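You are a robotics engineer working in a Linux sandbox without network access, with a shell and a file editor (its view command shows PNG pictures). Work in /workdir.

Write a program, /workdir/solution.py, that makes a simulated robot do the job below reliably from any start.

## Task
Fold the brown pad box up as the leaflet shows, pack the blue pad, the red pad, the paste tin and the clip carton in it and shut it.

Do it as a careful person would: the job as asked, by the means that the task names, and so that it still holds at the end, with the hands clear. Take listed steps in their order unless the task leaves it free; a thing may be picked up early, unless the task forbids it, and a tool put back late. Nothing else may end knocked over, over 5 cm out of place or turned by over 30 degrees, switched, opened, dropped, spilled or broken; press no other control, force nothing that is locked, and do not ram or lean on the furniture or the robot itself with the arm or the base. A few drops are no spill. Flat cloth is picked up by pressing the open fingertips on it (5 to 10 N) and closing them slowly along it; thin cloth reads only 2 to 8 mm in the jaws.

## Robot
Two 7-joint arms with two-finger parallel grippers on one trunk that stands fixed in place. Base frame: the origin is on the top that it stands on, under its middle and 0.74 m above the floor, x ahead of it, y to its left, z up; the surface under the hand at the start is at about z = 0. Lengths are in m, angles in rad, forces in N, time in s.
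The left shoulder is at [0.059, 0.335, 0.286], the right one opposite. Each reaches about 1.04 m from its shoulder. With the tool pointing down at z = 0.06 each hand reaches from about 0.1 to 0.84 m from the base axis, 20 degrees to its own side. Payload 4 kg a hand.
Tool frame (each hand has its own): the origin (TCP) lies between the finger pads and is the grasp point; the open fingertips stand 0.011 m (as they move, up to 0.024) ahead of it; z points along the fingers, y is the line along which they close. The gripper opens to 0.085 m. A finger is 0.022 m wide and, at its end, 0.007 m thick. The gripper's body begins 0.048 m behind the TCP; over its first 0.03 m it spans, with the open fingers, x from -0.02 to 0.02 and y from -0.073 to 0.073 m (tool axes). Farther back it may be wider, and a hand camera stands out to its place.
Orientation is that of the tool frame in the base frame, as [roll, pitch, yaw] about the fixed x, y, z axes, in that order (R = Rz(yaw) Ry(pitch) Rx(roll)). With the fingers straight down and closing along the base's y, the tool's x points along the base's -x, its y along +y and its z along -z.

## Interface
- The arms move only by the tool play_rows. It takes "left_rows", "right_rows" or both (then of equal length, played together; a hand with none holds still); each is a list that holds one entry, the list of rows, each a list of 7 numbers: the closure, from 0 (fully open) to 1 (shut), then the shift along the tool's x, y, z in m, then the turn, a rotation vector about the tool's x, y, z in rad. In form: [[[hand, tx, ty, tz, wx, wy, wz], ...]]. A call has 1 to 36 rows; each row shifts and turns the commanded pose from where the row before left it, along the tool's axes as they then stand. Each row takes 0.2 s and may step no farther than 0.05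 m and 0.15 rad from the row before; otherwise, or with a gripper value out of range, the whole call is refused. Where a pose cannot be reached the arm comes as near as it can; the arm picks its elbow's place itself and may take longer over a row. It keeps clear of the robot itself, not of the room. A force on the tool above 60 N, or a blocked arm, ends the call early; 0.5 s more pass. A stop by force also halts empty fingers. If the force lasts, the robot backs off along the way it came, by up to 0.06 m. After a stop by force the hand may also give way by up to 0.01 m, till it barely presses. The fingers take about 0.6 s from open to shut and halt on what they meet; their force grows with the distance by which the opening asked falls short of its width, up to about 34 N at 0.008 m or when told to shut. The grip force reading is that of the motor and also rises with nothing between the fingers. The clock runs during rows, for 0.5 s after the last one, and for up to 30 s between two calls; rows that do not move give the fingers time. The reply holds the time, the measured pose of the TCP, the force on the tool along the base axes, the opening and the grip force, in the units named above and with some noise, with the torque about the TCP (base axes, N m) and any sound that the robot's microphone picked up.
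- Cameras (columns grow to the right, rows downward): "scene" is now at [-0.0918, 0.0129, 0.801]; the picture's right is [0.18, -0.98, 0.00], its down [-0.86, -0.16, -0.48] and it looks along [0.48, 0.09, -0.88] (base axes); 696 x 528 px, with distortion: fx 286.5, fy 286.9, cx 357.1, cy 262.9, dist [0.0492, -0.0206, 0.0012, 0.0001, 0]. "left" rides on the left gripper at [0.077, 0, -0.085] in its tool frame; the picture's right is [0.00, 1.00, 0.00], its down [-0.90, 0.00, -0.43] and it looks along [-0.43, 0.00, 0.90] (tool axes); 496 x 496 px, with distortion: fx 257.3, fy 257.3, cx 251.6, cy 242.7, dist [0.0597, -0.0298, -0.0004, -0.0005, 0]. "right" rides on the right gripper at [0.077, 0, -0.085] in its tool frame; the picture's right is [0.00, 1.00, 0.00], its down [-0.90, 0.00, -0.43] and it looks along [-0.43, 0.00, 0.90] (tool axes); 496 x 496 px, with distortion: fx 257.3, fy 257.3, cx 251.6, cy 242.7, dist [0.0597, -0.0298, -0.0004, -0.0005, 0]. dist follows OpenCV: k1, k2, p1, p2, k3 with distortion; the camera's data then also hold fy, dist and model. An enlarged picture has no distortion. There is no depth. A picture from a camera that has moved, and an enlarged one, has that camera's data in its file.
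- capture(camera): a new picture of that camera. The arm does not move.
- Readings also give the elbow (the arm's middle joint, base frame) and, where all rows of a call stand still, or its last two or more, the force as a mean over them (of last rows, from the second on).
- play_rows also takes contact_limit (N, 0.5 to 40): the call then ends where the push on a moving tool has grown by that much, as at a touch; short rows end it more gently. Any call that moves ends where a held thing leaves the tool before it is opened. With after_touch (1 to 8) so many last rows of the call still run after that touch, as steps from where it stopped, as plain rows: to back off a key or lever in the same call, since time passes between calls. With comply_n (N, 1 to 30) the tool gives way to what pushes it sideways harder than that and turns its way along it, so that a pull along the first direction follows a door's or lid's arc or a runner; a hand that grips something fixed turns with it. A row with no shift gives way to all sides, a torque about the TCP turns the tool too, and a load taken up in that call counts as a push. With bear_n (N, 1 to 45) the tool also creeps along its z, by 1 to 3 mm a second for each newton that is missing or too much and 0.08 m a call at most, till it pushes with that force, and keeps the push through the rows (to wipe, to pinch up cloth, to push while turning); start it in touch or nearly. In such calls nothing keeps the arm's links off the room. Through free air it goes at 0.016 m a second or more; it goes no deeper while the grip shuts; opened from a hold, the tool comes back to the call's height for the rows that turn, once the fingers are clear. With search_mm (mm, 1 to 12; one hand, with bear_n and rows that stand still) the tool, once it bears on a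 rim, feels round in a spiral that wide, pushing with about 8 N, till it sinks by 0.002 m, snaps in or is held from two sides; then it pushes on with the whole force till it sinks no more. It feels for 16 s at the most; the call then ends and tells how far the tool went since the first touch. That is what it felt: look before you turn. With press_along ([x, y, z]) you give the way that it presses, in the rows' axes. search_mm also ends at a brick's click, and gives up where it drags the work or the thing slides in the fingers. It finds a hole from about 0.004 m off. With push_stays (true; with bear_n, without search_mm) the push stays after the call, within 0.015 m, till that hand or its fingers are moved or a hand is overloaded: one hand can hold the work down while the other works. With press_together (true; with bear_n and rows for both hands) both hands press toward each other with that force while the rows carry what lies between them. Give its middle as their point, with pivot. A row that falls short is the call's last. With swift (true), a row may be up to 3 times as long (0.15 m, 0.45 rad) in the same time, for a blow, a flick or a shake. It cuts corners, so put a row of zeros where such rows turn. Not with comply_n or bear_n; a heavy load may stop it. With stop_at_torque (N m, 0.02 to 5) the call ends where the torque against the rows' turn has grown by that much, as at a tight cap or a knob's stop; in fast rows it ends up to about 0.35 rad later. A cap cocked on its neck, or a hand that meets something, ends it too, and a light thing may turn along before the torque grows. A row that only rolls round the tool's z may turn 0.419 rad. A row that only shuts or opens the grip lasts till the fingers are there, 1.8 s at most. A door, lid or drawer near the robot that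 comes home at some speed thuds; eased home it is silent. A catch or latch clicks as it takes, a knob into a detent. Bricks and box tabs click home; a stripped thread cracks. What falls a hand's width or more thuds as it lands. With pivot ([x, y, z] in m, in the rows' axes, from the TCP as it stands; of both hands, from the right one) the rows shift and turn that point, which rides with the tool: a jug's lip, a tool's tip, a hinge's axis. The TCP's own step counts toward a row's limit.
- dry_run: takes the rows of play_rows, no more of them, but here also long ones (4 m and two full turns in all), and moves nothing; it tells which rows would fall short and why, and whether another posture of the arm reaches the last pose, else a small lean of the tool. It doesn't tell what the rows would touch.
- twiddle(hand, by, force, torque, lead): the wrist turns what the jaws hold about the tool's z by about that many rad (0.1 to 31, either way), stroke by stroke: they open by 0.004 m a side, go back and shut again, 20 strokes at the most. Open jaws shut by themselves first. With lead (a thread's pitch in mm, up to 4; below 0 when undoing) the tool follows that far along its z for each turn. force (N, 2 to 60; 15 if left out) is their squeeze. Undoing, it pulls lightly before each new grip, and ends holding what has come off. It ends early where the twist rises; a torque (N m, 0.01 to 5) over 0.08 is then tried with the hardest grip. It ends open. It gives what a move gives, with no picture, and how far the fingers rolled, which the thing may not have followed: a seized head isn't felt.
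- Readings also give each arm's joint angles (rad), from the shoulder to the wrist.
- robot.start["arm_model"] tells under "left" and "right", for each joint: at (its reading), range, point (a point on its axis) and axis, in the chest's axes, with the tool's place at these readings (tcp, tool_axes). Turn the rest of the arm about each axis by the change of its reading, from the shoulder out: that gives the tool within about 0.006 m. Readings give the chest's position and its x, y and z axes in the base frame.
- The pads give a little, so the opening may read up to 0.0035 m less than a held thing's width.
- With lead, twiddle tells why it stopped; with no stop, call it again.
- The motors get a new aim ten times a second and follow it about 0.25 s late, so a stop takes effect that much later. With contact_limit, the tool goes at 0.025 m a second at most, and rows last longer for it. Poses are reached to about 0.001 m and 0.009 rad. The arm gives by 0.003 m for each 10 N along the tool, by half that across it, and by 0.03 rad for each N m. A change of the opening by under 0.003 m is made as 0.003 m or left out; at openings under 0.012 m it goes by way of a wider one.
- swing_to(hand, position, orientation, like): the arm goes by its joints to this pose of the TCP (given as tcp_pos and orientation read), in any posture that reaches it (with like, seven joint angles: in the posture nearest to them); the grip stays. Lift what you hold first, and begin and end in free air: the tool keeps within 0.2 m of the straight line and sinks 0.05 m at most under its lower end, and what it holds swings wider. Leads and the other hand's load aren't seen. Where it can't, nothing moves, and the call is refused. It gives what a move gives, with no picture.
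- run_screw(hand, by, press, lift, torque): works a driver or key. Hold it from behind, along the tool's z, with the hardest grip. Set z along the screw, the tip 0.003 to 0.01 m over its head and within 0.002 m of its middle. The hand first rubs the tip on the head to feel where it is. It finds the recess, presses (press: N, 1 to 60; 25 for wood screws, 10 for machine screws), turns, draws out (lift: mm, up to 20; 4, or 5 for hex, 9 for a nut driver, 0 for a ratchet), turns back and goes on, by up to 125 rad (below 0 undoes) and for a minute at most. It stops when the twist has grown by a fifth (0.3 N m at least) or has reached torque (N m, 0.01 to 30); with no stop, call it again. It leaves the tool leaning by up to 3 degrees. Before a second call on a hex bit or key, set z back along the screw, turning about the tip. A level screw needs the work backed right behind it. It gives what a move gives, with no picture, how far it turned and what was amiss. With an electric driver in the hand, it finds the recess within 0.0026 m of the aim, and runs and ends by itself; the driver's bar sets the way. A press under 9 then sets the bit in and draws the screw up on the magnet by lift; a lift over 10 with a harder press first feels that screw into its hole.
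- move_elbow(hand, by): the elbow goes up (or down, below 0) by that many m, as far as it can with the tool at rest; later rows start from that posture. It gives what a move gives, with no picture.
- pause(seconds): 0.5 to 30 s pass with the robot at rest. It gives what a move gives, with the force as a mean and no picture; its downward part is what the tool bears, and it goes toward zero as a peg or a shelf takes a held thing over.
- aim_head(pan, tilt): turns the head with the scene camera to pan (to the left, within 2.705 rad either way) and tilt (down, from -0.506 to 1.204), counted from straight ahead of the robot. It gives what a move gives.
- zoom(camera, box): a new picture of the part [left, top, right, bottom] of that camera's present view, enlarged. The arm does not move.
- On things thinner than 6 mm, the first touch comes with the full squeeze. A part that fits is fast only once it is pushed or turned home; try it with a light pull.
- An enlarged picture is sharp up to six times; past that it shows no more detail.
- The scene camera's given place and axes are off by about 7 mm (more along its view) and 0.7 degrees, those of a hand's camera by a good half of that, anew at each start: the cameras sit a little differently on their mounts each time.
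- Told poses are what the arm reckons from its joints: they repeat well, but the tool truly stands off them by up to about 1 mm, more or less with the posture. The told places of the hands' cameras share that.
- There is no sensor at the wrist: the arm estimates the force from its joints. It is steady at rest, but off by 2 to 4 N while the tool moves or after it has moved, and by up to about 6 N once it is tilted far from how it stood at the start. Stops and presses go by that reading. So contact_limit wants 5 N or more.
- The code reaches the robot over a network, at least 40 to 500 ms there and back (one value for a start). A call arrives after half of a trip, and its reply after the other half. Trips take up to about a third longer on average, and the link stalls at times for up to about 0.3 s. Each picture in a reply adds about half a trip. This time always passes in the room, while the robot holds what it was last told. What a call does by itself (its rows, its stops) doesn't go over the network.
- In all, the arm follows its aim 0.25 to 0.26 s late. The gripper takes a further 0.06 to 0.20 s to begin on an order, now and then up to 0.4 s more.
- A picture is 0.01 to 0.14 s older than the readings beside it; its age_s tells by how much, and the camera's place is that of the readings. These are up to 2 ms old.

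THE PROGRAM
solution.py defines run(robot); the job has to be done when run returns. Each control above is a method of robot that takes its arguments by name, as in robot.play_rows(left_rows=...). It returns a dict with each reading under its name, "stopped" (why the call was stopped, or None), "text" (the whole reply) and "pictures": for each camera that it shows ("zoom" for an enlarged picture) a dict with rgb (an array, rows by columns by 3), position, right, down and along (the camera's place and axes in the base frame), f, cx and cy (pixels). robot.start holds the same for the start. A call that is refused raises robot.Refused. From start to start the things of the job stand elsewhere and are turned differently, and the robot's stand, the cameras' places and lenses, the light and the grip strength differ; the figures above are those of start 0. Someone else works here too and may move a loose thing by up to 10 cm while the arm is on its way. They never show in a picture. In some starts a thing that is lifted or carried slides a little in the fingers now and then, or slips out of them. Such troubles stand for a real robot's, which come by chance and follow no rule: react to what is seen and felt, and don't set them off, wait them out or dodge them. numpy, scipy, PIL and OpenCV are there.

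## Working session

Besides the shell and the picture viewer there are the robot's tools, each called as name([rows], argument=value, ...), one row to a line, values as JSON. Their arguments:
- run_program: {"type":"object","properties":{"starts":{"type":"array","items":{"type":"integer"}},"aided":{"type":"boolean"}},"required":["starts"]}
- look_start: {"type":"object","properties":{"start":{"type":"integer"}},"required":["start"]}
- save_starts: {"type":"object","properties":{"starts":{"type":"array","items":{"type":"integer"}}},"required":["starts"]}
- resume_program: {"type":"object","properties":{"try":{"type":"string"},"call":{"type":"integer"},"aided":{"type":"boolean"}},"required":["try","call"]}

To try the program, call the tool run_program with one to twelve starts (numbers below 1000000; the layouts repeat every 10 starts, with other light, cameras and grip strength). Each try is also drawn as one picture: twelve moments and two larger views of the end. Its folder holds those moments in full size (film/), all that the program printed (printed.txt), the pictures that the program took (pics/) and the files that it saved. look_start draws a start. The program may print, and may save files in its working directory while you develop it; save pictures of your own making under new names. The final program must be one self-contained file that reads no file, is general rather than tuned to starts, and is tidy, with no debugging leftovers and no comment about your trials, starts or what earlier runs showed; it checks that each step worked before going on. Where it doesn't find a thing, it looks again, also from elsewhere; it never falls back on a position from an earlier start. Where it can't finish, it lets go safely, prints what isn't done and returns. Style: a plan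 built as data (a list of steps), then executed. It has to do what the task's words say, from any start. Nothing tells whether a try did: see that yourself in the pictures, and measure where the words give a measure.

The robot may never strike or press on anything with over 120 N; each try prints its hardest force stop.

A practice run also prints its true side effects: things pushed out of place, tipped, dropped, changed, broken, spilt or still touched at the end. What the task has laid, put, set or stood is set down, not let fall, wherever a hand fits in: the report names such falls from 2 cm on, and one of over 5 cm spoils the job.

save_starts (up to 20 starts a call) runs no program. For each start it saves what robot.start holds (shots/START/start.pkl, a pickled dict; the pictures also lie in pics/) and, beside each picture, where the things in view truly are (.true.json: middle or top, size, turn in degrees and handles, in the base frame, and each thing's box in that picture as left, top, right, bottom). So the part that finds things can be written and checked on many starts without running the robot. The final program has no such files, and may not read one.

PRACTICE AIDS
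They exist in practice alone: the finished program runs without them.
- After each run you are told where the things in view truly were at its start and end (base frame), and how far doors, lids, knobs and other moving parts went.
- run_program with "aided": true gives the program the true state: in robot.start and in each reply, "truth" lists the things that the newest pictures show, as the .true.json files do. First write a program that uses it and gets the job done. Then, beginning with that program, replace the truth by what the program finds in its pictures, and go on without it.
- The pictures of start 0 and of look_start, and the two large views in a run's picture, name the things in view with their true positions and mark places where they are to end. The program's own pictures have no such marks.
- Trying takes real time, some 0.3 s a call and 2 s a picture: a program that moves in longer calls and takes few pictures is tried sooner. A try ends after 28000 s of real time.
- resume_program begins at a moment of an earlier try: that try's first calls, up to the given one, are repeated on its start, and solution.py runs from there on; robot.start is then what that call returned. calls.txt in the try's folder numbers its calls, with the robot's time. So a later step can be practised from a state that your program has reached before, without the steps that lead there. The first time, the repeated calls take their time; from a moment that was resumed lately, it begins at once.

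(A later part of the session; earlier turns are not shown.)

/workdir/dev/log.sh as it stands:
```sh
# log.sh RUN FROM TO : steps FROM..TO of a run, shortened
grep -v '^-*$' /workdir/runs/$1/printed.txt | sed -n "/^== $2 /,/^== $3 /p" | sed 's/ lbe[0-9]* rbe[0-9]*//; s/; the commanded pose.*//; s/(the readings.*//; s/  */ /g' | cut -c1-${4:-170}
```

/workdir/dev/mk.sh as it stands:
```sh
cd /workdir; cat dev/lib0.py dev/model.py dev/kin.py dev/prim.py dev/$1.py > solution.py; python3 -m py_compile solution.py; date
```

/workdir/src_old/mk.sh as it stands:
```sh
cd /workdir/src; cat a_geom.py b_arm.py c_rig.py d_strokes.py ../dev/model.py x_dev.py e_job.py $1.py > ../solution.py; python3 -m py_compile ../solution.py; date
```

```bash
cd /workdir; for s in 13 16; do sh dev/log.sh 052_start$s 0 6 | grep -v "refused\|room\|costs\|sett\|beyond\|^==" | cut -d'|' -f1,2 | awk '/REST/||/perf/||/^ [lr]/ {print} /foll/ {last=prev; prev=$0} /REST/ && last {print "  (" last; last=""}' | cut -c1-100 | sed -n '1,6p;7,8p;10,11p;19,27p'; done
```

```text
 right z[-0.47 0. -0.88] x[0. 1. 0.] -0.04 c1.5 left z[ 0.26 -0. -0.97] x[-0. -1. -0.] (0.035, 0) c0
 REST lS84 lfe-18 lbe-21 | lag [-1 0 -1] F [2 1 1] w0 
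  ( foll1186 lS136 lfe-2 lbe-2 | lag [-1 2 1] F [1 7 3] w0 
 right z[ 0. 0. -1.] x[ 0. -1. 0.] 0 c0.5 left z[ 0.26 -0. -0.97] x[-0. -1. -0.] (0, 0.07) c0.3
 REST lS84 rS85 lfe-18 rfe-30 lbe-21 rbe-30 | lag [-1 0 0] F [3 1 0] w0 
  ( foll1186 lS84 rS137 lfe-18 rfe-3 lbe-21 rbe-3 | lag [ 0 -4 3] F [ 4 -7 4] w0 
 right z[-0.56 0. -0.83] x[ 0. 1. -0.] None c1.0 left z[ 0.18 -0.18 -0.97] x[-0.7 -0.7 -0. ] (0, 0) 
 perf1259 lS84 rS85 lfe-18 rfe-30 lbe-21 rbe-30 | lag [ 0 0 -1] F [3 0 2] w0 
 perf1261 lS80 rS85 lfe74 rfe-30 lbe-21 rbe-30 | lag [0 0 0] F [0 0 0] w0 
 REST lS80 rS85 lfe74 rfe-30 lbe-21 rbe-30 | lag [0 0 0] F [ 2 2 -1] w0 
 left z[ 0. 0. -1.] x[-0. -1. 0.] None c0.6 right z[ 0. 0. -1.] x[1. 0. 0.] (0.035, -0.07) c0.2
 perf1259 lS80 rS86 lfe73 rfe73 lbe-21 rbe-30 | lag [0 0 0] F [1 1 1] w0 
 perf1260 lS81 rS86 lfe73 rfe73-30 | lag [0 0 1] F [ 0 0 -1] w0 
 perf1261 lS80 rS86 lfe73 rfe73-30 | lag [0 0 0] F [ 2 -1 -1] w0 
 REST lS80 rS86 lfe73 rfe73-30 | lag [0 0 0] F [2 0 0] w0 
 right z[ 0. 0. -1.] x[-0. -1. 0.] None c0.6 left z[ 0.18 -0.18 -0.97] x[ 0.7 -0.7 0.3] (0, 0.035) c
 perf1259 lS80 rS85 lfe73 rfe73-30 | lag [0 1 0] F [2 0 1] w0 
 perf1260 lS80 rS81 lfe73 rfe73 | lag [0 1 0] F [1 1 0] w0 
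 perf1261 lS80 rS80 lfe73 rfe73 | lag [0 0 0] F [ 5 -1 0] w0 
 left z[ 0. 0. -1.] x[0. 1. 0.] 0.04 c0.1 right z[-0.26 0. -0.97] x[ 1. 0. -0.3] (-0.04, -0.035) c0.
 REST lS86 lfe-33 lbe-33 | lag [0 0 0] F [ 1 -1 -1] w0 
  ( foll1186 lS136 lfe-3 lbe-3 | lag [1 3 3] F [-1 6 3] w0 
 right z[-0.26 0. -0.97] x[ 0. -1. 0.] 0.04 c0.4 left z[ 0. 0. -1.] x[0. 1. 0.] (0.035, 0.07) c0.0
 REST lS86 lfe-33 lbe-33 | lag [0 0 0] F [0 0 0] w0 
  ( foll1186 lS86 lfe-33 lbe-33 | lag [ 0 -1 0] F [ 0 -1 0] w0 
 right z[-0.26 0. -0.97] x[ 0. -1. 0.] 0.04 c0.5 left z[ 0. 0. -1.] x[1. 0. 0.] (0.035, 0.035) c0.2
 REST lS86 rS86 lfe-33 rfe-29 lbe-33 rbe-30 | lag [-1 0 0] F [0 1 0] w0 
 right z[-0.12 -0.12 -0.98] x[ 0.7 0.7 -0.2] None c1.7 left z[ 0. 0. -1.] x[1. 0. 0.] (0, -0.035) c0
 perf1259 lS86 rS86 lfe-33 rfe-29 lbe-33 rbe-30 | lag [0 0 0] F [ 0 -1 -1] w0 
 REST lS80 rS81 lfe78 rfe75 lbe-33 rbe-30 | lag [-1 0 0] F [ 0 -2 0] w0 
 left z[ 0. 0. -1.] x[0. 1. 0.] None c0.3 right z[ 0. 0. -1.] x[-0. -1. 0.] (0, -0.035) c0.1
 perf1259 lS80 rS81 lfe78 rfe75 lbe-33 rbe-30 | lag [1 0 1] F [0 0 0] w0 
 perf1260 lS81 rS81 lfe78 rfe75-30 | lag [0 0 1] F [ 0 0 -1] w0 
 perf1261 lS81 rS81 lfe78 rfe75-30 | lag [0 0 1] F [ 1 1 -2] w0 
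 REST lS81 rS81 lfe78 rfe75-30 | lag [0 0 0] F [ 1 -1 -1] w0 
 left z[ 0.37 -0. -0.93] x[0. 1. 0.] None c0.7 right z[-0.26 0. -0.97] x[-0. -1. 0.] (0.035, 0) c0.3
 perf1259 lS81 rS81 lfe78 rfe75-30 | lag [0 0 0] F [1 1 0] w0 
 perf1260 lS81 rS80 lfe78 rfe75 | lag [0 0 0] F [0 1 0] w0 
```

```bash
cd /workdir; ls; wc -l src/*.py dev/*.py; cat src/mk.sh; cat src/a_geom.py
```

```text
__pycache__
dev
pics
runs
shots
solution.py
src
src_old
start0
   170 src/a_geom.py
   272 src/b_arm.py
   248 src/c_rig.py
   271 src/c_sight.py
   702 src/d_strokes.py
   325 src/e_job.py
    16 src/m1.py
    19 src/m2.py
     7 src/m3.py
    18 src/m4.py
    16 src/m5.py
    43 src/m6.py
    73 src/x_dev.py
    25 dev/e1.py
    25 dev/e2.py
    41 dev/e3.py
    29 dev/e4.py
    29 dev/e5.py
    31 dev/e6.py
    17 dev/e7.py
    29 dev/e8.py
    20 dev/e9.py
    14 dev/env.py
    13 dev/fake.py
     9 dev/folds.py
    92 dev/kin.py
    55 dev/ksim.py
    94 dev/lib0.py
    29 dev/maps.py
     1 dev/model.py
    12 dev/mont.py
    13 dev/pano.py
    16 dev/pano2.py
    12 dev/pano3.py
    11 dev/place.py
    27 dev/place2.py
    17 dev/place3.py
    12 dev/place4.py
   112 dev/prim.py
    31 dev/probe.py
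    52 dev/search.py
     6 dev/search2.py
     4 dev/t.py
    18 dev/vis.py
  3076 total
cd /workdir/src; cat a_geom.py b_arm.py c_rig.py c_sight.py d_strokes.py ../dev/model.py x_dev.py e_job.py $1.py > ../solution.py; python3 -m py_compile ../solution.py; date
"""Fold a die-cut mailer box, pack it and shut it with two arms."""
import itertools
import re
from collections import namedtuple

import cv2
import numpy as np
from scipy import fft, ndimage
from scipy.spatial import ConvexHull
from scipy.spatial.transform import Rotation

# ---------------------------------------------------------------- geometry

AHEAD, LEFT, UP = np.eye(3)
HANDS = ("left", "right")
OTHER = {"left": "right", "right": "left"}
rad = np.deg2rad
norm = np.linalg.norm


class Failed(Exception):
    """A step could not be done."""


class Stuck(Failed):
    """One try at a step went wrong."""


def unit(v):
    v = np.asarray(v, float)
    return v / np.maximum(norm(v, axis=-1, keepdims=True), 1e-12)


def turn(axis, angle):
    return Rotation.from_rotvec(unit(axis) * angle).as_matrix()


def wrap(angle):
    return (angle + np.pi) % (2 * np.pi) - np.pi


def tool_axes(z, x):
    """Orientation with the fingers along z and the camera's side toward x."""
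    z = unit(z)
    x = unit(x - z * (x @ z))
    return np.column_stack([x, np.cross(z, x), z])


def leaning(toward, degrees, camera):
    """Fingers down, the wrist tipped toward a level direction."""
    upright = tool_axes(-UP, camera)
    return turn(np.cross(UP, toward), rad(degrees)) @ upright


def level(angle):
    return np.array([np.cos(angle), np.sin(angle), 0.0])


def to_segment(points, a, b):
    along = np.clip((points - a) @ (b - a) / ((b - a) @ (b - a)), 0, 1)
    return norm(points - a - along[..., None] * (b - a), axis=-1)


def gap(centres, radii, others, other_radii):
    """Smallest gap between each set of spheres (..., n, 3) and some other spheres (m, 3)."""
    if not len(others) or not len(centres):
        return np.full(centres.shape[:-2], 1.0)
    a, b = centres.reshape(-1, 3).astype(np.float32), others.astype(np.float32)
    square = (a * a).sum(1)[:, None] + (b * b).sum(1) - 2 * a @ b.T
    nearest = (np.sqrt(np.maximum(square, 0)) - np.float32(other_radii)).min(1)
    return (nearest.reshape(centres.shape[:-1]) - radii).min(-1)


def fill(outline, step):
    """Points along a convex outline and on a grid inside it."""
    outline = np.asarray(outline, float)
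    points = [np.linspace(a, b, int(norm(b - a) / step) + 1, endpoint=False)
              for a, b in zip(outline, np.roll(outline, -1, 0))]
    low, high = outline.min(0), outline.max(0)
    axes = [np.linspace(a, b, int((b - a) / step) + 2)[1:-1] for a, b in zip(low, high)]
    points.append(np.array(list(itertools.product(*axes))).reshape(-1, 2))
    return np.vstack(points)


# ---------------------------------------------------------------- the box
# Flat coordinates of the blank: v toward the front wall, u to the left, from the middle of the base.

CARD = 0.003
Panel = namedtuple("Panel", "parent hinge out outline")


def strip(v0, u0, v1, u1):
    return [(v0, -u0), (v1, -u1), (v1, u1), (v0, u0)]


def blank_panels():
    panels = {
        "base": Panel(None, (0, 0), (1, 0), strip(-0.064, 0.119, 0.064, 0.119)),
        "front": Panel("base", (0.064, 0), (1, 0), strip(0.064, 0.12, 0.1075, 0.12)),
        "rim": Panel("front", (0.1075, 0), (1, 0), strip(0.1075, 0.116, 0.1137, 0.116)),
        "inner": Panel("rim", (0.1137, 0), (1, 0), strip(0.1137, 0.116, 0.1545, 0.113)),
        "back": Panel("base", (-0.064, 0), (-1, 0), strip(-0.064, 0.119, -0.107, 0.119)),
        "lid": Panel("back", (-0.107, 0), (-1, 0), strip(-0.107, 0.1145, -0.2245, 0.1145)),
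        "tuck": Panel("lid", (-0.2245, 0), (-1, 0), strip(-0.2245, 0.109, -0.259, 0.098)),
    }
    for name, s in (("left", 1), ("right", -1)):
        def mirrored(*corners):
            return [(v, s * u) for v, u in corners]
        side = name + " side"
        panels[side] = Panel("base", (0, s * 0.119), (0, s), mirrored(
            (-0.061, 0.119), (0.061, 0.119), (0.061, 0.161), (-0.061, 0.161)))
        panels[name + " front ear"] = Panel(side, (0.061, s * 0.119), (1, 0), mirrored(
            (0.061, 0.122), (0.116, 0.122), (0.116, 0.15), (0.096, 0.1595), (0.061, 0.1595)))
        panels[name + " back ear"] = Panel(side, (-0.061, s * 0.119), (-1, 0), mirrored(
            (-0.061, 0.122), (-0.1105, 0.122), (-0.1105, 0.15), (-0.09, 0.1595), (-0.061, 0.1595)))
        panels[name + " wing"] = Panel("lid", (-0.1775, s * 0.1145), (0, s), mirrored(
            (-0.112, 0.1145), (-0.217, 0.1145), (-0.204, 0.1495), (-0.151, 0.1495)))
    return panels


PANELS = blank_panels()
PANEL_POINTS = {name: fill(panel.outline, 0.02) for name, panel in PANELS.items()}


class Box:
    """Where the box lies (x, y, heading of its front) and how far each crease is folded, in degrees."""

    def __init__(self, place, folds=None):
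        self.place = np.array(place, float)
        self.folds = dict(dict.fromkeys(PANELS, 0.0), **(folds or {}))

    def moved(self, place):
        return Box(place, self.folds)

    def folded(self, folds):
        return Box(self.place, dict(self.folds, **folds))

    def frame(self, name="base"):
        """Rotation and shift that take a panel's flat coordinates to the robot's base frame."""
        panel = PANELS[name]
        if panel.parent is None:
            return turn(UP, self.place[2]), np.array([self.place[0], self.place[1], 0.0])
        rotation, shift = self.frame(panel.parent)
        hinge = np.array([*panel.hinge, CARD / 2])
        fold = turn(np.cross([*panel.out, 0], UP), rad(self.folds[name]))
        return rotation @ fold, shift + rotation @ (hinge - fold @ hinge)

    def at(self, v, u, z=0.0, name="base"):
        rotation, shift = self.frame(name)
        return rotation @ np.array([v, u, z]) + shift

    def way(self, v, u, z=0.0, name="base"):
        return self.frame(name)[0] @ np.array([v, u, z], float)

    def local(self, point):
        rotation, shift = self.frame()
        return (point - shift) @ rotation

    def spread(self, name, flat, z=CARD / 2):
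        rotation, shift = self.frame(name)
        return np.column_stack([flat, np.full(len(flat), z)]) @ rotation.T + shift

    def points(self, without=()):
        return np.vstack([self.spread(name, flat) for name, flat in PANEL_POINTS.items() if name not in without])

    def standing(self, without=()):
        points = self.points(without)
        return points[points[:, 2] > 0.008]
```

```bash
cd /workdir; cat src/c_rig.py
```

```text
# ---------------------------------------------------------------- moving the arms

POSTURES = np.array([[-2.95, -0.5, -1.8, 0.6, -2.95, -1.95, -2.95], [2.95, 1.5, 1.8, 2.48, 2.95, 1.95, 2.95]])
TUCKED = np.array([0, -0.3, 0, 2.25, 0, 1.19, 0])
RAISED = np.array([0, 0.15, 0, 1.65, 0, 1.34, 0])


class Rig:
    """The robot, with the poses that its hands were last told to take."""

    def __init__(self, robot):
        self.robot = robot
        self.reading = robot.start
        chest = np.array(robot.start["chest position"])
        self.arms = {hand: Arm(robot.start["arm_model"][hand], chest) for hand in HANDS}
        self.aim = {hand: self.measured(hand) for hand in HANDS}
        self.random = np.random.default_rng(0)
        self.bench = None

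    def call(self, control, **arguments):
        reply = getattr(self.robot, control)(**arguments)
        if "left_tcp_pos" in reply:
            self.reading = reply
        return reply

    def measured(self, hand):
        axes = Rotation.from_euler("xyz", self.reading[hand + "_orientation"]).as_matrix()
        opening = float(np.clip(self.reading[hand + "_gripper_width"], 0, FULL_OPENING))
        return Pose(np.array(self.reading[hand + "_tcp_pos"], float), axes, opening * (opening > 0.002))

    def settle(self, hand):
        """Go on from where the hand has come to stand."""
        self.aim[hand] = self.measured(hand)._replace(opening=self.aim[hand].opening)
        return self.aim[hand]

    def force(self, hand):
        return np.array(self.reading[hand + "_contact_force"], float)

    def joints(self, hand):
        return np.array(self.reading[hand + "_joint angles"], float)

    def body(self, hand):
        return self.arms[hand].spheres(self.joints(hand), self.aim[hand].opening)

    def shape(self):
        """Spheres round the whole robot but its head."""
        posts = MAST[:-1] + [arm.column for arm in self.arms.values()]
        parts = [(np.linspace(a, b, 24)[:22], np.full(22, r)) for a, b, r in posts] + [self.body(hand) for hand in HANDS]
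        return np.vstack([centres for centres, _ in parts]), np.concatenate([radii for _, radii in parts]) + 0.012

    def lag(self, hand):
        """How far the hand stands from where it was sent."""
        return self.measured(hand).at - self.aim[hand].at

    @staticmethod
    def between(start, poses, step):
        """The poses with others put in, so that each is one row from the one before."""
        path = []
        for pose in poses:
            spin = Rotation.from_matrix(start.axes.T @ pose.axes).as_rotvec()
            count = max(1, int(np.ceil(max(norm(pose.at - start.at) / step, norm(spin) / 0.14))))
            for f in np.arange(1, count + 1) / count:
                path.append(Pose(start.at + (pose.at - start.at) * f,
                                 start.axes @ Rotation.from_rotvec(spin * f).as_matrix(),
                                 start.opening + (pose.opening - start.opening) * f))
            start = pose
        return path

    @staticmethod
    def rows(start, path):
        return [[[closure(b.opening), *map(float, (b.at - a.at) @ a.axes),
                  *map(float, Rotation.from_matrix(a.axes.T @ b.axes).as_rotvec())]
                 for a, b in zip([start] + path, path)]]

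    def play(self, poses, step=0.04, carrying=False, **options):
        """Take each hand through its poses; tells whether that ran to its end.

        Card that slides out of half-open fingers also stops the robot, which matters only when carrying."""
        paths = {hand: self.between(self.aim[hand], list(poses[hand]), step) for hand in poses}
        length = max(map(len, paths.values()))
        paths = {hand: path + path[-1:] * (length - len(path)) for hand, path in paths.items()}
        reply = self.call("play_rows", **{hand + "_rows": self.rows(self.aim[hand], path[:36]) for hand, path in paths.items()}, **options)
        stopped = reply["stopped"] or ""
        row = re.search(r"row (\d+)", stopped)
        played = int(row[1]) if row else min(length, 36)
        for hand, path in paths.items():
            self.aim[hand] = path[played - 1]
            if stopped:
                self.settle(hand)
        if stopped and (carrying or "held thing" not in stopped):
            return False
        return played == length or self.play({hand: path[played:] for hand, path in paths.items()}, step, carrying, **options)

    def move(self, hand, *poses, **options):
        return self.play({hand: poses}, **options)

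    def shift(self, hand, by, **options):
        return self.move(hand, self.aim[hand]._replace(at=self.aim[hand].at + by), **options)

    def grip(self, hand, opening):
        if abs(opening - self.aim[hand].opening) > 0.001:
            self.move(hand, self.aim[hand]._replace(opening=opening))

    def reaches(self, poses):
        """Whether each arm can follow its poses from the posture that it has."""
        reply = self.robot.dry_run(**{hand + "_rows": self.rows(self.aim[hand], list(poses[hand])) for hand in poses})
        return "fall short" not in reply["text"]

    def rise(self, *hands):
        for hand in hands + hands[:-1]:
            pose = hovering(self.aim[hand])
            if pose.at[2] > self.aim[hand].at[2] + 0.005:
                self.move(hand, pose)
                if norm(self.lag(hand)) > 0.004:
                    self.settle(hand)

    def clearance(self, hand, joints, obstacles):
        """The room round an arm that travels through these postures."""
        arm, other = self.arms[hand], self.arms[OTHER[hand]]
        centres, radii = arm.spheres(joints, self.aim[hand].opening)
        n = len(HAND_RADII)
        folded = norm(centres[..., :n, None, :] - centres[..., None, n:n + 5:2, :], axis=-1).min(-1) - radii[:n] - LINK_RADII[0]
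        return np.min([to_capsules(centres, radii, MAST + [other.column]), arm.fence(centres),
                       to_capsules(centres[..., :n, :], radii[:n], [arm.column]), folded.min(-1),
                       norm(centres[..., n - 1, :2] - arm.shoulder[:2], axis=-1) - 0.11,
                       gap(centres, radii, *self.body(OTHER[hand])) - 0.012, (centres[..., 2] - radii).min(-1) - 0.05,
                       gap(centres[..., :n, :], radii[:n], obstacles[obstacles[:, 2] > 0.045], 0.005),
                       self.bench.room(centres, radii)], 0)

    def route(self, hand, goal, obstacles):
        """Postures to pass through on a clear way to the goal, or None."""
        start = self.joints(hand)
        at_start, at_goal = self.clearance(hand, np.array([start, goal]), obstacles)

        def clear(a, b):
            a, b = np.broadcast_arrays(np.atleast_2d(a), b)
            good = np.arange(len(a))
            for samples in (3, 22):
                joints = a[good, None] + (b - a)[good, None] * np.linspace(0, 1, samples + 1)[1:, None]
                wanted = np.minimum(at_start + 0.04 * np.abs(joints - start).max(-1), at_goal + 0.04 * np.abs(joints - goal).max(-1))
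                if len(good):
                    good = good[(self.clearance(hand, joints, obstacles) > np.minimum(wanted, 0.025) - 0.005).all(1)]
            return good

        if at_goal < -0.004:
            return None
        if len(clear(start, goal)):
            return [goal]
        for count, scatter in ((120, 0.2), (300, 0.4), (400, 0.6)):
            vias = start + (goal - start) * self.random.uniform(0, 1, (count, 7))
            drawn = np.array([TUCKED, RAISED])[self.random.integers(2, size=count)]
            vias[:, 1:6] += (drawn - vias)[:, 1:6] * self.random.uniform(0, 1, (count, 1))
            vias = np.clip(vias + self.random.normal(0, scatter, vias.shape) * [1, 0.5, 1, 0.5, 1, 1, 1], *POSTURES)
            couples = np.array(list(itertools.product(vias[clear(start, vias)], vias[clear(goal, vias)]))).reshape(-1, 2, 7)
            lengths = sum(norm(b - a, axis=1) for a, b in ((start, couples[:, 0]), couples.swapaxes(0, 1), (couples[:, 1], goal)))
            couples = couples[np.argsort(lengths * self.random.uniform(1, 1 + scatter, len(lengths)))[:3 * count]]
            for first, second in couples[clear(couples[:, 0], couples[:, 1])]:
                return [first, second, goal] if (first != second).any() else [first, goal]
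        return None

    def swing(self, hand, goal, pose=None, halvings=3):
        """Go straight by the joints, in hops short enough for swing_to to take the same way; tells whether it did."""
        arm, start = self.arms[hand], self.joints(hand)
        tcp, axes, points, _ = arm.forward(np.linspace(start, goal, 12))
        direct = (to_segment(tcp, tcp[0], tcp[-1] + 1e-6).max() < 0.1 and tcp[:, 2].min() > tcp[[0, -1], 2].min() - 0.03
                  and np.abs(goal - start)[:6].max() < 1.3)
        if direct or not halvings:
            end = pose or Pose(tcp[-1], axes[-1], 0)
            try:
                reply = self.call("swing_to", hand=hand, position=end.at.tolist(), like=goal.tolist(),
                                  orientation=Rotation.from_matrix(end.axes).as_euler("xyz").tolist())
            except self.robot.Refused:
                print('    room', self.clearance(hand, np.array([start, goal]), np.zeros((0, 3))), start, goal)  #D
                if halvings < 3:
                    return False
            else:
                end = self.measured(hand) if reply["stopped"] else end
                self.aim[hand] = end._replace(opening=self.aim[hand].opening)
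                return not reply["stopped"] and norm(self.reading[hand + "_elbow"] - points[-1, 3]) < 0.04
        return self.swing(hand, (start + goal) / 2, None, halvings - 1) and self.swing(hand, goal, pose, halvings - 1)

    def make_room(self, hand, obstacles):
        """Ease a hand away from whatever it stands close to."""
        joints = self.joints(hand) + self.random.normal(0, 0.06, (200, 7))
        room = self.clearance(hand, np.vstack([joints, self.joints(hand)]), obstacles)
        tcp, axes, _, _ = self.arms[hand].forward(joints)
        room[:-1] -= np.maximum(self.aim[hand].at[2] - tcp[:, 2], 0)
        if room[-1] < 0.008 and room.argmax() < len(joints):
            self.move(hand, Pose(tcp[room.argmax()], axes[room.argmax()], self.aim[hand].opening))

    def travel(self, hand, joints, obstacles, pose=None):
        """Bring an arm through free air to a posture, which is that of the pose if one is given."""
        self.rise(hand)
        if pose and np.abs(joints - self.joints(hand)).max() < 0.03:
            return self.move(hand, pose._replace(opening=self.aim[hand].opening))
        for _ in range(3):
            route = self.route(hand, joints, obstacles)
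            if route is None:
                return False
            if all(self.swing(hand, via) for via in route[:-1]) and self.swing(hand, joints, pose):
                return True
            self.make_room(hand, obstacles)
        return False

    def stand_aside(self, hand, centres, obstacles, room=0.08):
        """Take an arm the shortest way to where it is well clear of these points."""
        arm, now = self.arms[hand], self.joints(hand)
        self.rise(hand)
        if gap(*self.body(hand), centres, 0.05) > room:
            return True
        joints = np.array([[pan, *shape[1:6], roll] for pan in np.linspace(-2.9, 2.9, 21) for shape in (TUCKED, RAISED)
                           for roll in np.clip(now[6] + np.array([-1.5, 0, 1.5]), -2.9, 2.9)])
        cost = (np.abs(joints - now) @ [1, 0.5, 0.3, 0.3, 0.2, 0.2, 0.2] + tightness(self.clearance(hand, joints, obstacles) - 0.01)
                + 60 * np.maximum(room - gap(*arm.spheres(joints, self.aim[hand].opening), centres, 0.05), 0))
        return any(self.travel(hand, joints[n], obstacles) for n in np.argsort(cost)[:9:2] if np.isfinite(cost[n]))

    def take_places(self, wanted, obstacles):
        """Bring each hand over the start of its way, in an order that keeps them apart; an idle arm stands aside."""
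        self.rise(*HANDS)
        swept = {way.hand: way.centres.reshape(-1, 3) for way in wanted}
        for hand in set(HANDS) - set(swept):
            self.stand_aside(hand, swept[OTHER[hand]], obstacles)
        waiting = {way.hand: way for way in wanted}
        for attempt in range(4):
            for hand in [*waiting, *waiting][:2 * len(waiting) - 1]:
                if hand in waiting and self.travel(hand, waiting[hand].joints, obstacles, waiting[hand].start):
                    del waiting[hand]
            if not waiting:
                return self.play({way.hand: [way.start] for way in wanted})
            way = list(waiting.values())[attempt % len(waiting)]
            passage = self.arms[way.hand].spheres(np.linspace(self.joints(way.hand), way.joints, 8), 0.0)[0]
            self.stand_aside(OTHER[way.hand], passage.reshape(-1, 3), obstacles, 0.1 + 0.05 * attempt)
            waiting = {way.hand: way, **{other.hand: other for other in wanted}}
        return False

    def bear(self, hand, push, idle=None):
        """Lower a hand that stands on or just over the work till it presses with about that force."""
        depth = 0.004 + push / 5000 if idle is None else 0.002
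        idle = self.force(hand)[2] if idle is None else idle
        for _ in range(5):
            self.shift(hand, -UP * depth, step=0.004)
            missing = push - (self.force(hand)[2] - idle)
            if missing < 0.12 * push:
                return True
            depth = min(missing / 2600, 0.006)
        return False
```

```bash
cd /workdir; sed -n 1,360p src/d_strokes.py
```

```text
# ---------------------------------------------------------------- strokes of the fingers
# Poses are worked out in the box's own frame; a Hand goes through them at the place where the box lies.

ORIGIN = Box((0, 0, 0))
STIFFNESS = np.array([1500.0, 2600.0])  # of the arm at the fingertip, level and upright, N/m
SIDEWAYS = (0, 15, -15, 28, -28, 40, -40)


def grid(vs, us):
    return list(itertools.product(vs, us))


BASE_SPOTS = grid((-0.04, 0, 0.035), (-0.07, -0.035, 0, 0.035, 0.07))
REAR_SPOTS = grid((-0.045, -0.02), (-0.085, -0.06, -0.03, 0, 0.03, 0.06, 0.085))
MIDDLE_SPOTS = grid((-0.02, 0.005, 0.025), (-0.085, -0.055, -0.025, 0.025, 0.055, 0.085))
LID_SPOTS = grid((-0.145, -0.18), (-0.09, -0.06, -0.02, 0.02, 0.06, 0.09))
TUCK_SPOTS = grid((-0.16, -0.175), (-0.08, -0.04, 0, 0.04, 0.08))
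FRONT_PARTS = ("front", "rim", "inner")
LID_PARTS = ("back", "lid", "tuck", "left wing", "right wing")


def half_span(axes, way):
    """How far the tip of the shut fingers extends from its middle along a direction."""
    return FINGER_HALF_WIDTH * abs(axes[:, 0] @ way) + FINGER_THICKNESS * abs(axes[:, 1] @ way)


def stylus(point, axes, *normals):
    """Shut fingers whose tip rests against the planes through a point that have these normals."""
    middle = point + sum(normal * half_span(axes, normal) for normal in normals)
    return Pose(middle - axes[:, 2] * SHUT_REACH, axes, 0.0)


def edge_on(point, axes, toward, normal):
    """Shut fingers that touch a face at a point, with that edge of their tip that lies toward a direction."""
    across = unit(toward - axes[:, 2] * (toward @ axes[:, 2]))
    middle = -across * half_span(axes, across)
    middle = middle + normal * (half_span(axes, normal) - middle @ normal)
    return Pose(point + middle - axes[:, 2] * SHUT_REACH, axes, 0.0)


def free_leans(leans, count=8, cameras=4):
    """(penalty, orientation) for fingers that may lean and face any way."""
    for lean in leans:
        for toward in np.arange(count if lean else 1) * 2 * np.pi / count:
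            for camera in np.arange(cameras) * 2 * np.pi / cameras:
                yield (lean / 40) ** 2, leaning(level(toward), lean, level(toward + camera))


def square_leans(out, sideways, outward, cameras=(0, 1, 2, 3)):
    """(penalty, orientation) for fingers that keep one face square to a level direction."""
    for side, radial, camera in itertools.product(sideways, outward, cameras):
        axes = turn(out, rad(side)) @ leaning(out, radial, turn(UP, camera * np.pi / 2) @ out)
        yield (side / 40) ** 2 + (radial / 20) ** 2, axes


class Hand:
    """One hand at work on the box in a chosen way, with poses and forces in the box's own frame."""

    def __init__(self, job, way):
        self.job, self.rig, self.name = job, job.rig, way.hand
        self.axes, self.place, self.keys = way.option.axes, way.option.place, way.option.keys

    def world(self, poses):
        rotation, shift = self.job.box.frame()
        return [Pose(rotation @ pose.at + shift, rotation @ pose.axes, pose.opening) for pose in poses]

    def move(self, *poses, **options):
        ended = self.rig.move(self.name, *self.world(poses), **options)
        show(self.rig, self.name, sys._getframe(1).f_code.co_name[:4] + str(sys._getframe(1).f_lineno))  #D
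        if not ended:
            raise Stuck(f"the {self.name} hand was stopped")

    def shift(self, by, **options):
        self.rig.shift(self.name, self.job.box.way(*by), **options)

    def withdraw(self, by):
        self.rig.shift(self.name, -by * self.rig.aim[self.name].axes[:, 2])

    def grip(self, opening):
        self.rig.grip(self.name, opening)

    def bear(self, push, idle=None):
        self.rig.bear(self.name, push, idle)

    def force(self):
        return self.rig.force(self.name) @ self.job.box.frame()[0]

    def lag(self):
        return self.rig.lag(self.name) @ self.job.box.frame()[0]

    def opening(self):
        return self.rig.measured(self.name).opening


class Stroke:
    """Something that one hand does to the box while the other holds it."""

    moving = ()                      # the panels that it moves
    stages = ()                      # the folds at each key pose
    result = {}                      # the folds that it leaves
    spots = BASE_SPOTS               # where the other hand may hold the box down
    meetings = ((slice(None), -1),)  # key poses of the two hands that occur together
    hover = HOVER
    hold = 35                        # the push of the hand that holds, N
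    fair = 1.3                       # what it costs where there is plenty of room

    def perform(self, hand, helper):
        raise NotImplementedError

    def let_go(self, hand):
        """Free the hand that works, after a stroke that went wrong."""

    def done(self, folds):
        return all(folds[name] > angle - 15 for name, angle in self.result.items())

    def rehearsal(self, *hands):
        """The key poses of each hand, side by side as they occur."""
        beats = [(k, theirs) for mine, theirs in self.meetings for k in np.atleast_1d(np.arange(len(hands[0].keys))[mine])]
        return {hand.name: hand.world([hand.keys[k] for k in keys]) for hand, keys in zip(hands, zip(*beats))}

    def settle(self, helper):
        """The other hand takes hold."""
        spot = helper.keys[1]
        helper.move(*[spot._replace(at=spot.at + UP * height) for height in (0.012, 0.002)])
        helper.bear(self.hold)

    def choices(self):
        """(penalty, orientation, place) for each way of doing it."""
        raise NotImplementedError

    def keys(self, axes, place):
        """The poses that stand for the whole stroke."""
        raise NotImplementedError

    def twist(self, place, spots):
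        """A penalty for each spot, by how readily the box would turn when held there."""
        return norm(spots, axis=1) * 3

    def helper(self, box):
        return Hold(self.spots, self.swept(box))

    def swept(self, box):
        return np.vstack([box.folded(stage).standing() for stage in ({}, *self.stages)])

    def obstacles(self, box):
        return [(box.standing(), 0)] + [(box.folded(stage).standing(self.moving), FINGERTIPS) for stage in self.stages]

    def menus(self, box):
        """The options of each hand that takes part, in the box's own frame."""
        box = box.moved(ORIGIN.place)
        helper, own = self.helper(box), self.menu(box)
        return [own] if helper is None else [own, own if helper is self else helper.menu(box)]

    def menu(self, box):
        options = []
        for penalty, axes, place in self.choices():
            keys = self.keys(axes, place)
            options.append(Option(penalty, [hovering(keys[0], self.hover)] + keys, axes, place))
        return make_menu(options, self.obstacles(box))


class Hold(Stroke):
    """Shut fingers that press the box on the bench."""

    def __init__(self, spots, around):
        self.spots, self.around = spots, around

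    def choices(self):
        return [(penalty, axes, spot) for penalty, axes in free_leans((0, 15, 28, 40)) for spot in self.spots]

    def keys(self, axes, place):
        return [stylus(np.array([*place, CARD]), axes, UP)]

    def obstacles(self, box):
        return [(box.standing(), 0), (self.around, 0)]


class Crease(Stroke):
    """Take a flat flap up by its edge and fold it past upright, so that it keeps a set."""

    outside, hold = 0.009, 40

    def __init__(self, flap, places, over, rest, spots=BASE_SPOTS, carried=(), press=0, edge=13):
        self.flap, self.places, self.over, self.spots, self.press, self.edge = flap, places, over, spots, press, edge
        self.moving = (flap, *carried)
        self.hinge, self.out = (np.array([*pair, 0.0]) for pair in PANELS[flap][1:3])
        self.length = max((ORIGIN.spread(name, PANELS[name].outline) - self.hinge) @ self.out
                          for name in self.moving[:1 + (flap == "rim")][-1:]).max()
        self.stages = [{}, {flap: 60}, {flap: over}]
        self.result = {flap: rest}

    def choices(self):
        return [(penalty + 0.3 * (camera % 2), axes, place) for camera in range(4) for place in self.places
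                for penalty, axes in square_leans(self.out, SIDEWAYS, (0, -10), [camera])]

    def twist(self, place, spots):
        return (((spots - self.hinge[:2]) @ np.cross(UP, self.out)[:2] - place) / 0.055) ** 2

    def tip(self, axes, place, s, z):
        """The tip s out from the hinge and z over the bench."""
        return stylus(self.hinge + np.cross(UP, self.out) * place + self.out * s + UP * z, axes, self.out, UP)

    @staticmethod
    def under(radius, degrees):
        """(s, z) of a point on the flap's outer face."""
        c, s = np.cos(rad(degrees)), np.sin(rad(degrees))
        return radius * c + CARD / 2 * s, CARD / 2 + radius * s - CARD / 2 * c

    def lifting(self, push, degrees):
        """Where to send the tip so that it pushes along the flap and carries its edge by friction."""
        c, s = np.cos(rad(degrees)), np.sin(rad(degrees))
        along = push * np.interp(degrees, (35, 60), (1, 0.6))
        across = 0.35 * self.edge * np.interp(degrees, (0, 12, 35, 60), (0.2, 1, 1, 0.7))
        return self.under(self.length, degrees) + (along * np.array([-c, -s]) + across * np.array([-s, c])) / STIFFNESS

    def tipping(self):
        angles = np.linspace(80, self.over, 9)
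        return [self.under(self.length * np.interp(a, (110, 140), (0.6, 0.9)), a) for a in angles]

    def keys(self, axes, place):
        spots = [(self.length + self.outside, 0), self.under(0.7 * self.length, 60), self.tipping()[-1]]
        return [self.tip(axes, place, *spot) for spot in spots]

    def follow(self, hand, spots, beyond):
        hand.move(*[self.tip(hand.axes, hand.place, s + beyond, z) for s, z in spots])

    def lift(self, hand, push):
        """Carry the edge up by friction. Tells how far beyond its expected place the edge lies, or None if it slipped."""
        outside, pushing = self.length + self.outside, self.length - push / STIFFNESS[0]
        self.follow(hand, [(outside, 0.014), (outside, 0.003), (outside - 0.002, -0.003), (self.length, -0.003),
                           (pushing, -0.003), (pushing, -0.003)], 0)
        beyond = hand.lag() @ self.out - push / STIFFNESS[0]
        for angles in ((2, 2), (3, 3), (9, 15), (21, 27, 33)):
            self.follow(hand, [self.lifting(push, a) for a in angles], beyond)
            felt = hand.force() @ (self.out * np.cos(rad(angles[-1])) + UP * np.sin(rad(angles[-1])))
            if felt < 0.3 * push:
                return None
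            s, z = self.lifting(push, angles[-1]) + [beyond + hand.lag() @ self.out, hand.lag()[2]]
            beyond -= np.clip((push - felt) / 1800, -0.002, 0.004)
        self.follow(hand, [self.lifting(push, a) for a in (40, 47, 54, 60)], beyond)
        return float(np.clip(s - np.sqrt(max(self.length ** 2 - z ** 2, 0)), -0.003, 0.003))

    def loosen(self, hand):
        for push in self.edge * np.array([1, 1.25, 1.5]):
            beyond = self.lift(hand, push)
            if beyond is not None:
                return beyond
            hand.shift(UP * 0.006)
        raise Stuck(f"the {self.flap} slipped off the fingertip")

    def perform(self, hand, helper):
        beyond = self.loosen(hand) if hand.job.box.folds[self.flap] < 15 else 0.0
        print('   beyond', beyond)  #D
        # The flap stays a little raised, so the tip can now come under it.
        self.follow(hand, [(self.length + 0.005, z) for z in (self.lifting(self.edge, 60)[1], 0.003)], beyond)
        idle = hand.force()[2]
        depth = self.length * np.sin(rad(22)) - 0.004
        scoop = [np.subtract(self.under(self.length - 0.003, a), (0, depth)) for a in range(22, 60, 7)]
        self.follow(hand, scoop + self.tipping(), beyond)
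        if self.press:
            hand.bear(self.press, idle)
        self.follow(hand, self.tipping()[::-2] + [(0.03, 0.7 * self.length)], beyond)


class Ear(Stroke):
    """Sweep an ear round its hinge, well past square."""

    back, hold = -58, 28

    def __init__(self, ear, over):
        self.ear, self.over, self.panel = ear, over, PANELS[ear]
        self.length = np.ptp(self.panel.outline, axis=0)[0]
        self.moving = (ear,)
        self.stages = [{}, {ear: 10}, {ear: 80}, {ear: over}]
        self.result = {ear: 0.6 * (over - 27)}

    def turned(self, degrees):
        return ORIGIN.folded({self.panel.parent: 88, self.ear: degrees})

    def choices(self):
        """Fingers that lean over the ear would press it down on the bench."""
        normals = np.array([self.turned(degrees).way(0, 0, -1, self.ear) for degrees in (0, 35, 80, 115)])
        leans = [(max((normals @ axes[:, 2]).max(), 0), penalty, axes) for penalty, axes in free_leans((0, 10, 22, 34))]
        return [(penalty + 5 * over, axes, None) for over, penalty, axes in leans if over < 0.19]

    def against(self, axes, degrees, off=0.0):
        """The tip low on the ear and far from its hinge, where the push does not bend the side over."""
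        box, (v, u) = self.turned(degrees), self.panel.hinge
        radius = np.interp(degrees, (60, 110), (self.length - 0.01, 0.036))
        spot = box.at(v + radius * np.sign(v), 0.127 * np.sign(u), 0, self.ear)
        normal, down = box.way(0, 0, -1, self.ear), axes[:, 2]
        return stylus(spot + normal * (0.03 * max(normal @ down, 0) / -down[2] + off), axes, normal, UP)

    def keys(self, axes, place):
        return [self.against(axes, self.back, 0.004)] + [self.against(axes, a) for a in (10, 80, self.over)]

    def perform(self, hand, helper):
        hand.move(hand.keys[1])
        hand.move(*[self.against(hand.axes, a) for a in np.linspace(-45, self.over, 15)], contact_limit=20)
        hand.move(*[self.against(hand.axes, a) for a in np.linspace(self.over, 75, 5)[1:]], self.against(hand.axes, 70, 0.004))


class Raise(Stroke):
    """Pinch a standing flap and draw the wall that carries it up by it."""

    over, opening, aside = 100, 0.045, 0.0

    def __init__(self):
        self.stages = [self.folds(a) for a in (0, self.over / 2, self.over)]

    def keys(self, axes, place):
        return [self.closing(axes, place, 1)] + [self.pinching(axes, place, a) for a in (self.over / 2, self.over)]

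    def closing(self, axes, place, share):
        """The jaws astride the flap, which at first may lean aside."""
        pose = self.pinching(axes, place, 0, share * self.opening)
        return pose._replace(at=pose.at + AHEAD * share * self.aside)

    def pinching(self, axes, place, angle, opening=0.0):
        start, now = (ORIGIN.folded(self.folds(a)) for a in (0, angle))
        axes = now.frame(self.carrier)[0] @ start.frame(self.carrier)[0].T @ axes
        return Pose(now.at(*self.spot(place), self.carrier) - axes[:, 2] * SHUT_REACH, axes, opening)

    def perform(self, hand, helper):
        hand.move(hand.keys[1], step=0.025)
        hand.move(*[self.closing(hand.axes, hand.place, share) for share in (0.75, 0.5, 0.3, 0.1, 0, 0, 0)])
        hand.move(*[self.pinching(hand.axes, hand.place, a) for a in np.linspace(0, self.over, 13)])
        hand.move(*[self.pinching(hand.axes, hand.place, a) for a in np.linspace(0.9, 0.6, 4) * self.over])
        self.let_go(hand)

    def let_go(self, hand):
        hand.grip(0.04)
        hand.withdraw(0.04)


class RaiseFront(Raise):
    moving, spots, carrier, opening, aside = FRONT_PARTS, MIDDLE_SPOTS, "inner", 0.056, 0.015
    result = {"front": 45, "rim": 50}

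    def choices(self):
        return [(penalty, axes, place) for place in (0, 0.03, -0.03, 0.06, -0.06)
                for penalty, axes in square_leans(AHEAD, SIDEWAYS[:5], (0,), (1, 3))]

    def twist(self, place, spots):
        return ((spots[:, 1] - place) / 0.12) ** 2 + (0.064 - spots[:, 0]) * 8

    def folds(self, angle):
        return {"front": angle, "rim": 90 - 0.85 * angle}

    def spot(self, place):
        return 0.137, place, CARD / 2


class RaiseBack(Raise):
    moving, carrier, fair, over = LID_PARTS, "lid", 2.0, 76
    result = {"back": 25, "lid": 0}

    def choices(self):
        return [((lean + 28) ** 2 / 900 + (8 - tilt) / 20, turn(AHEAD, rad(tilt * side)) @ axes, side)
                for side in (1, -1) for tilt in (8, 0) for lean in (-55, -45, -35, -25, -15, -5)
```

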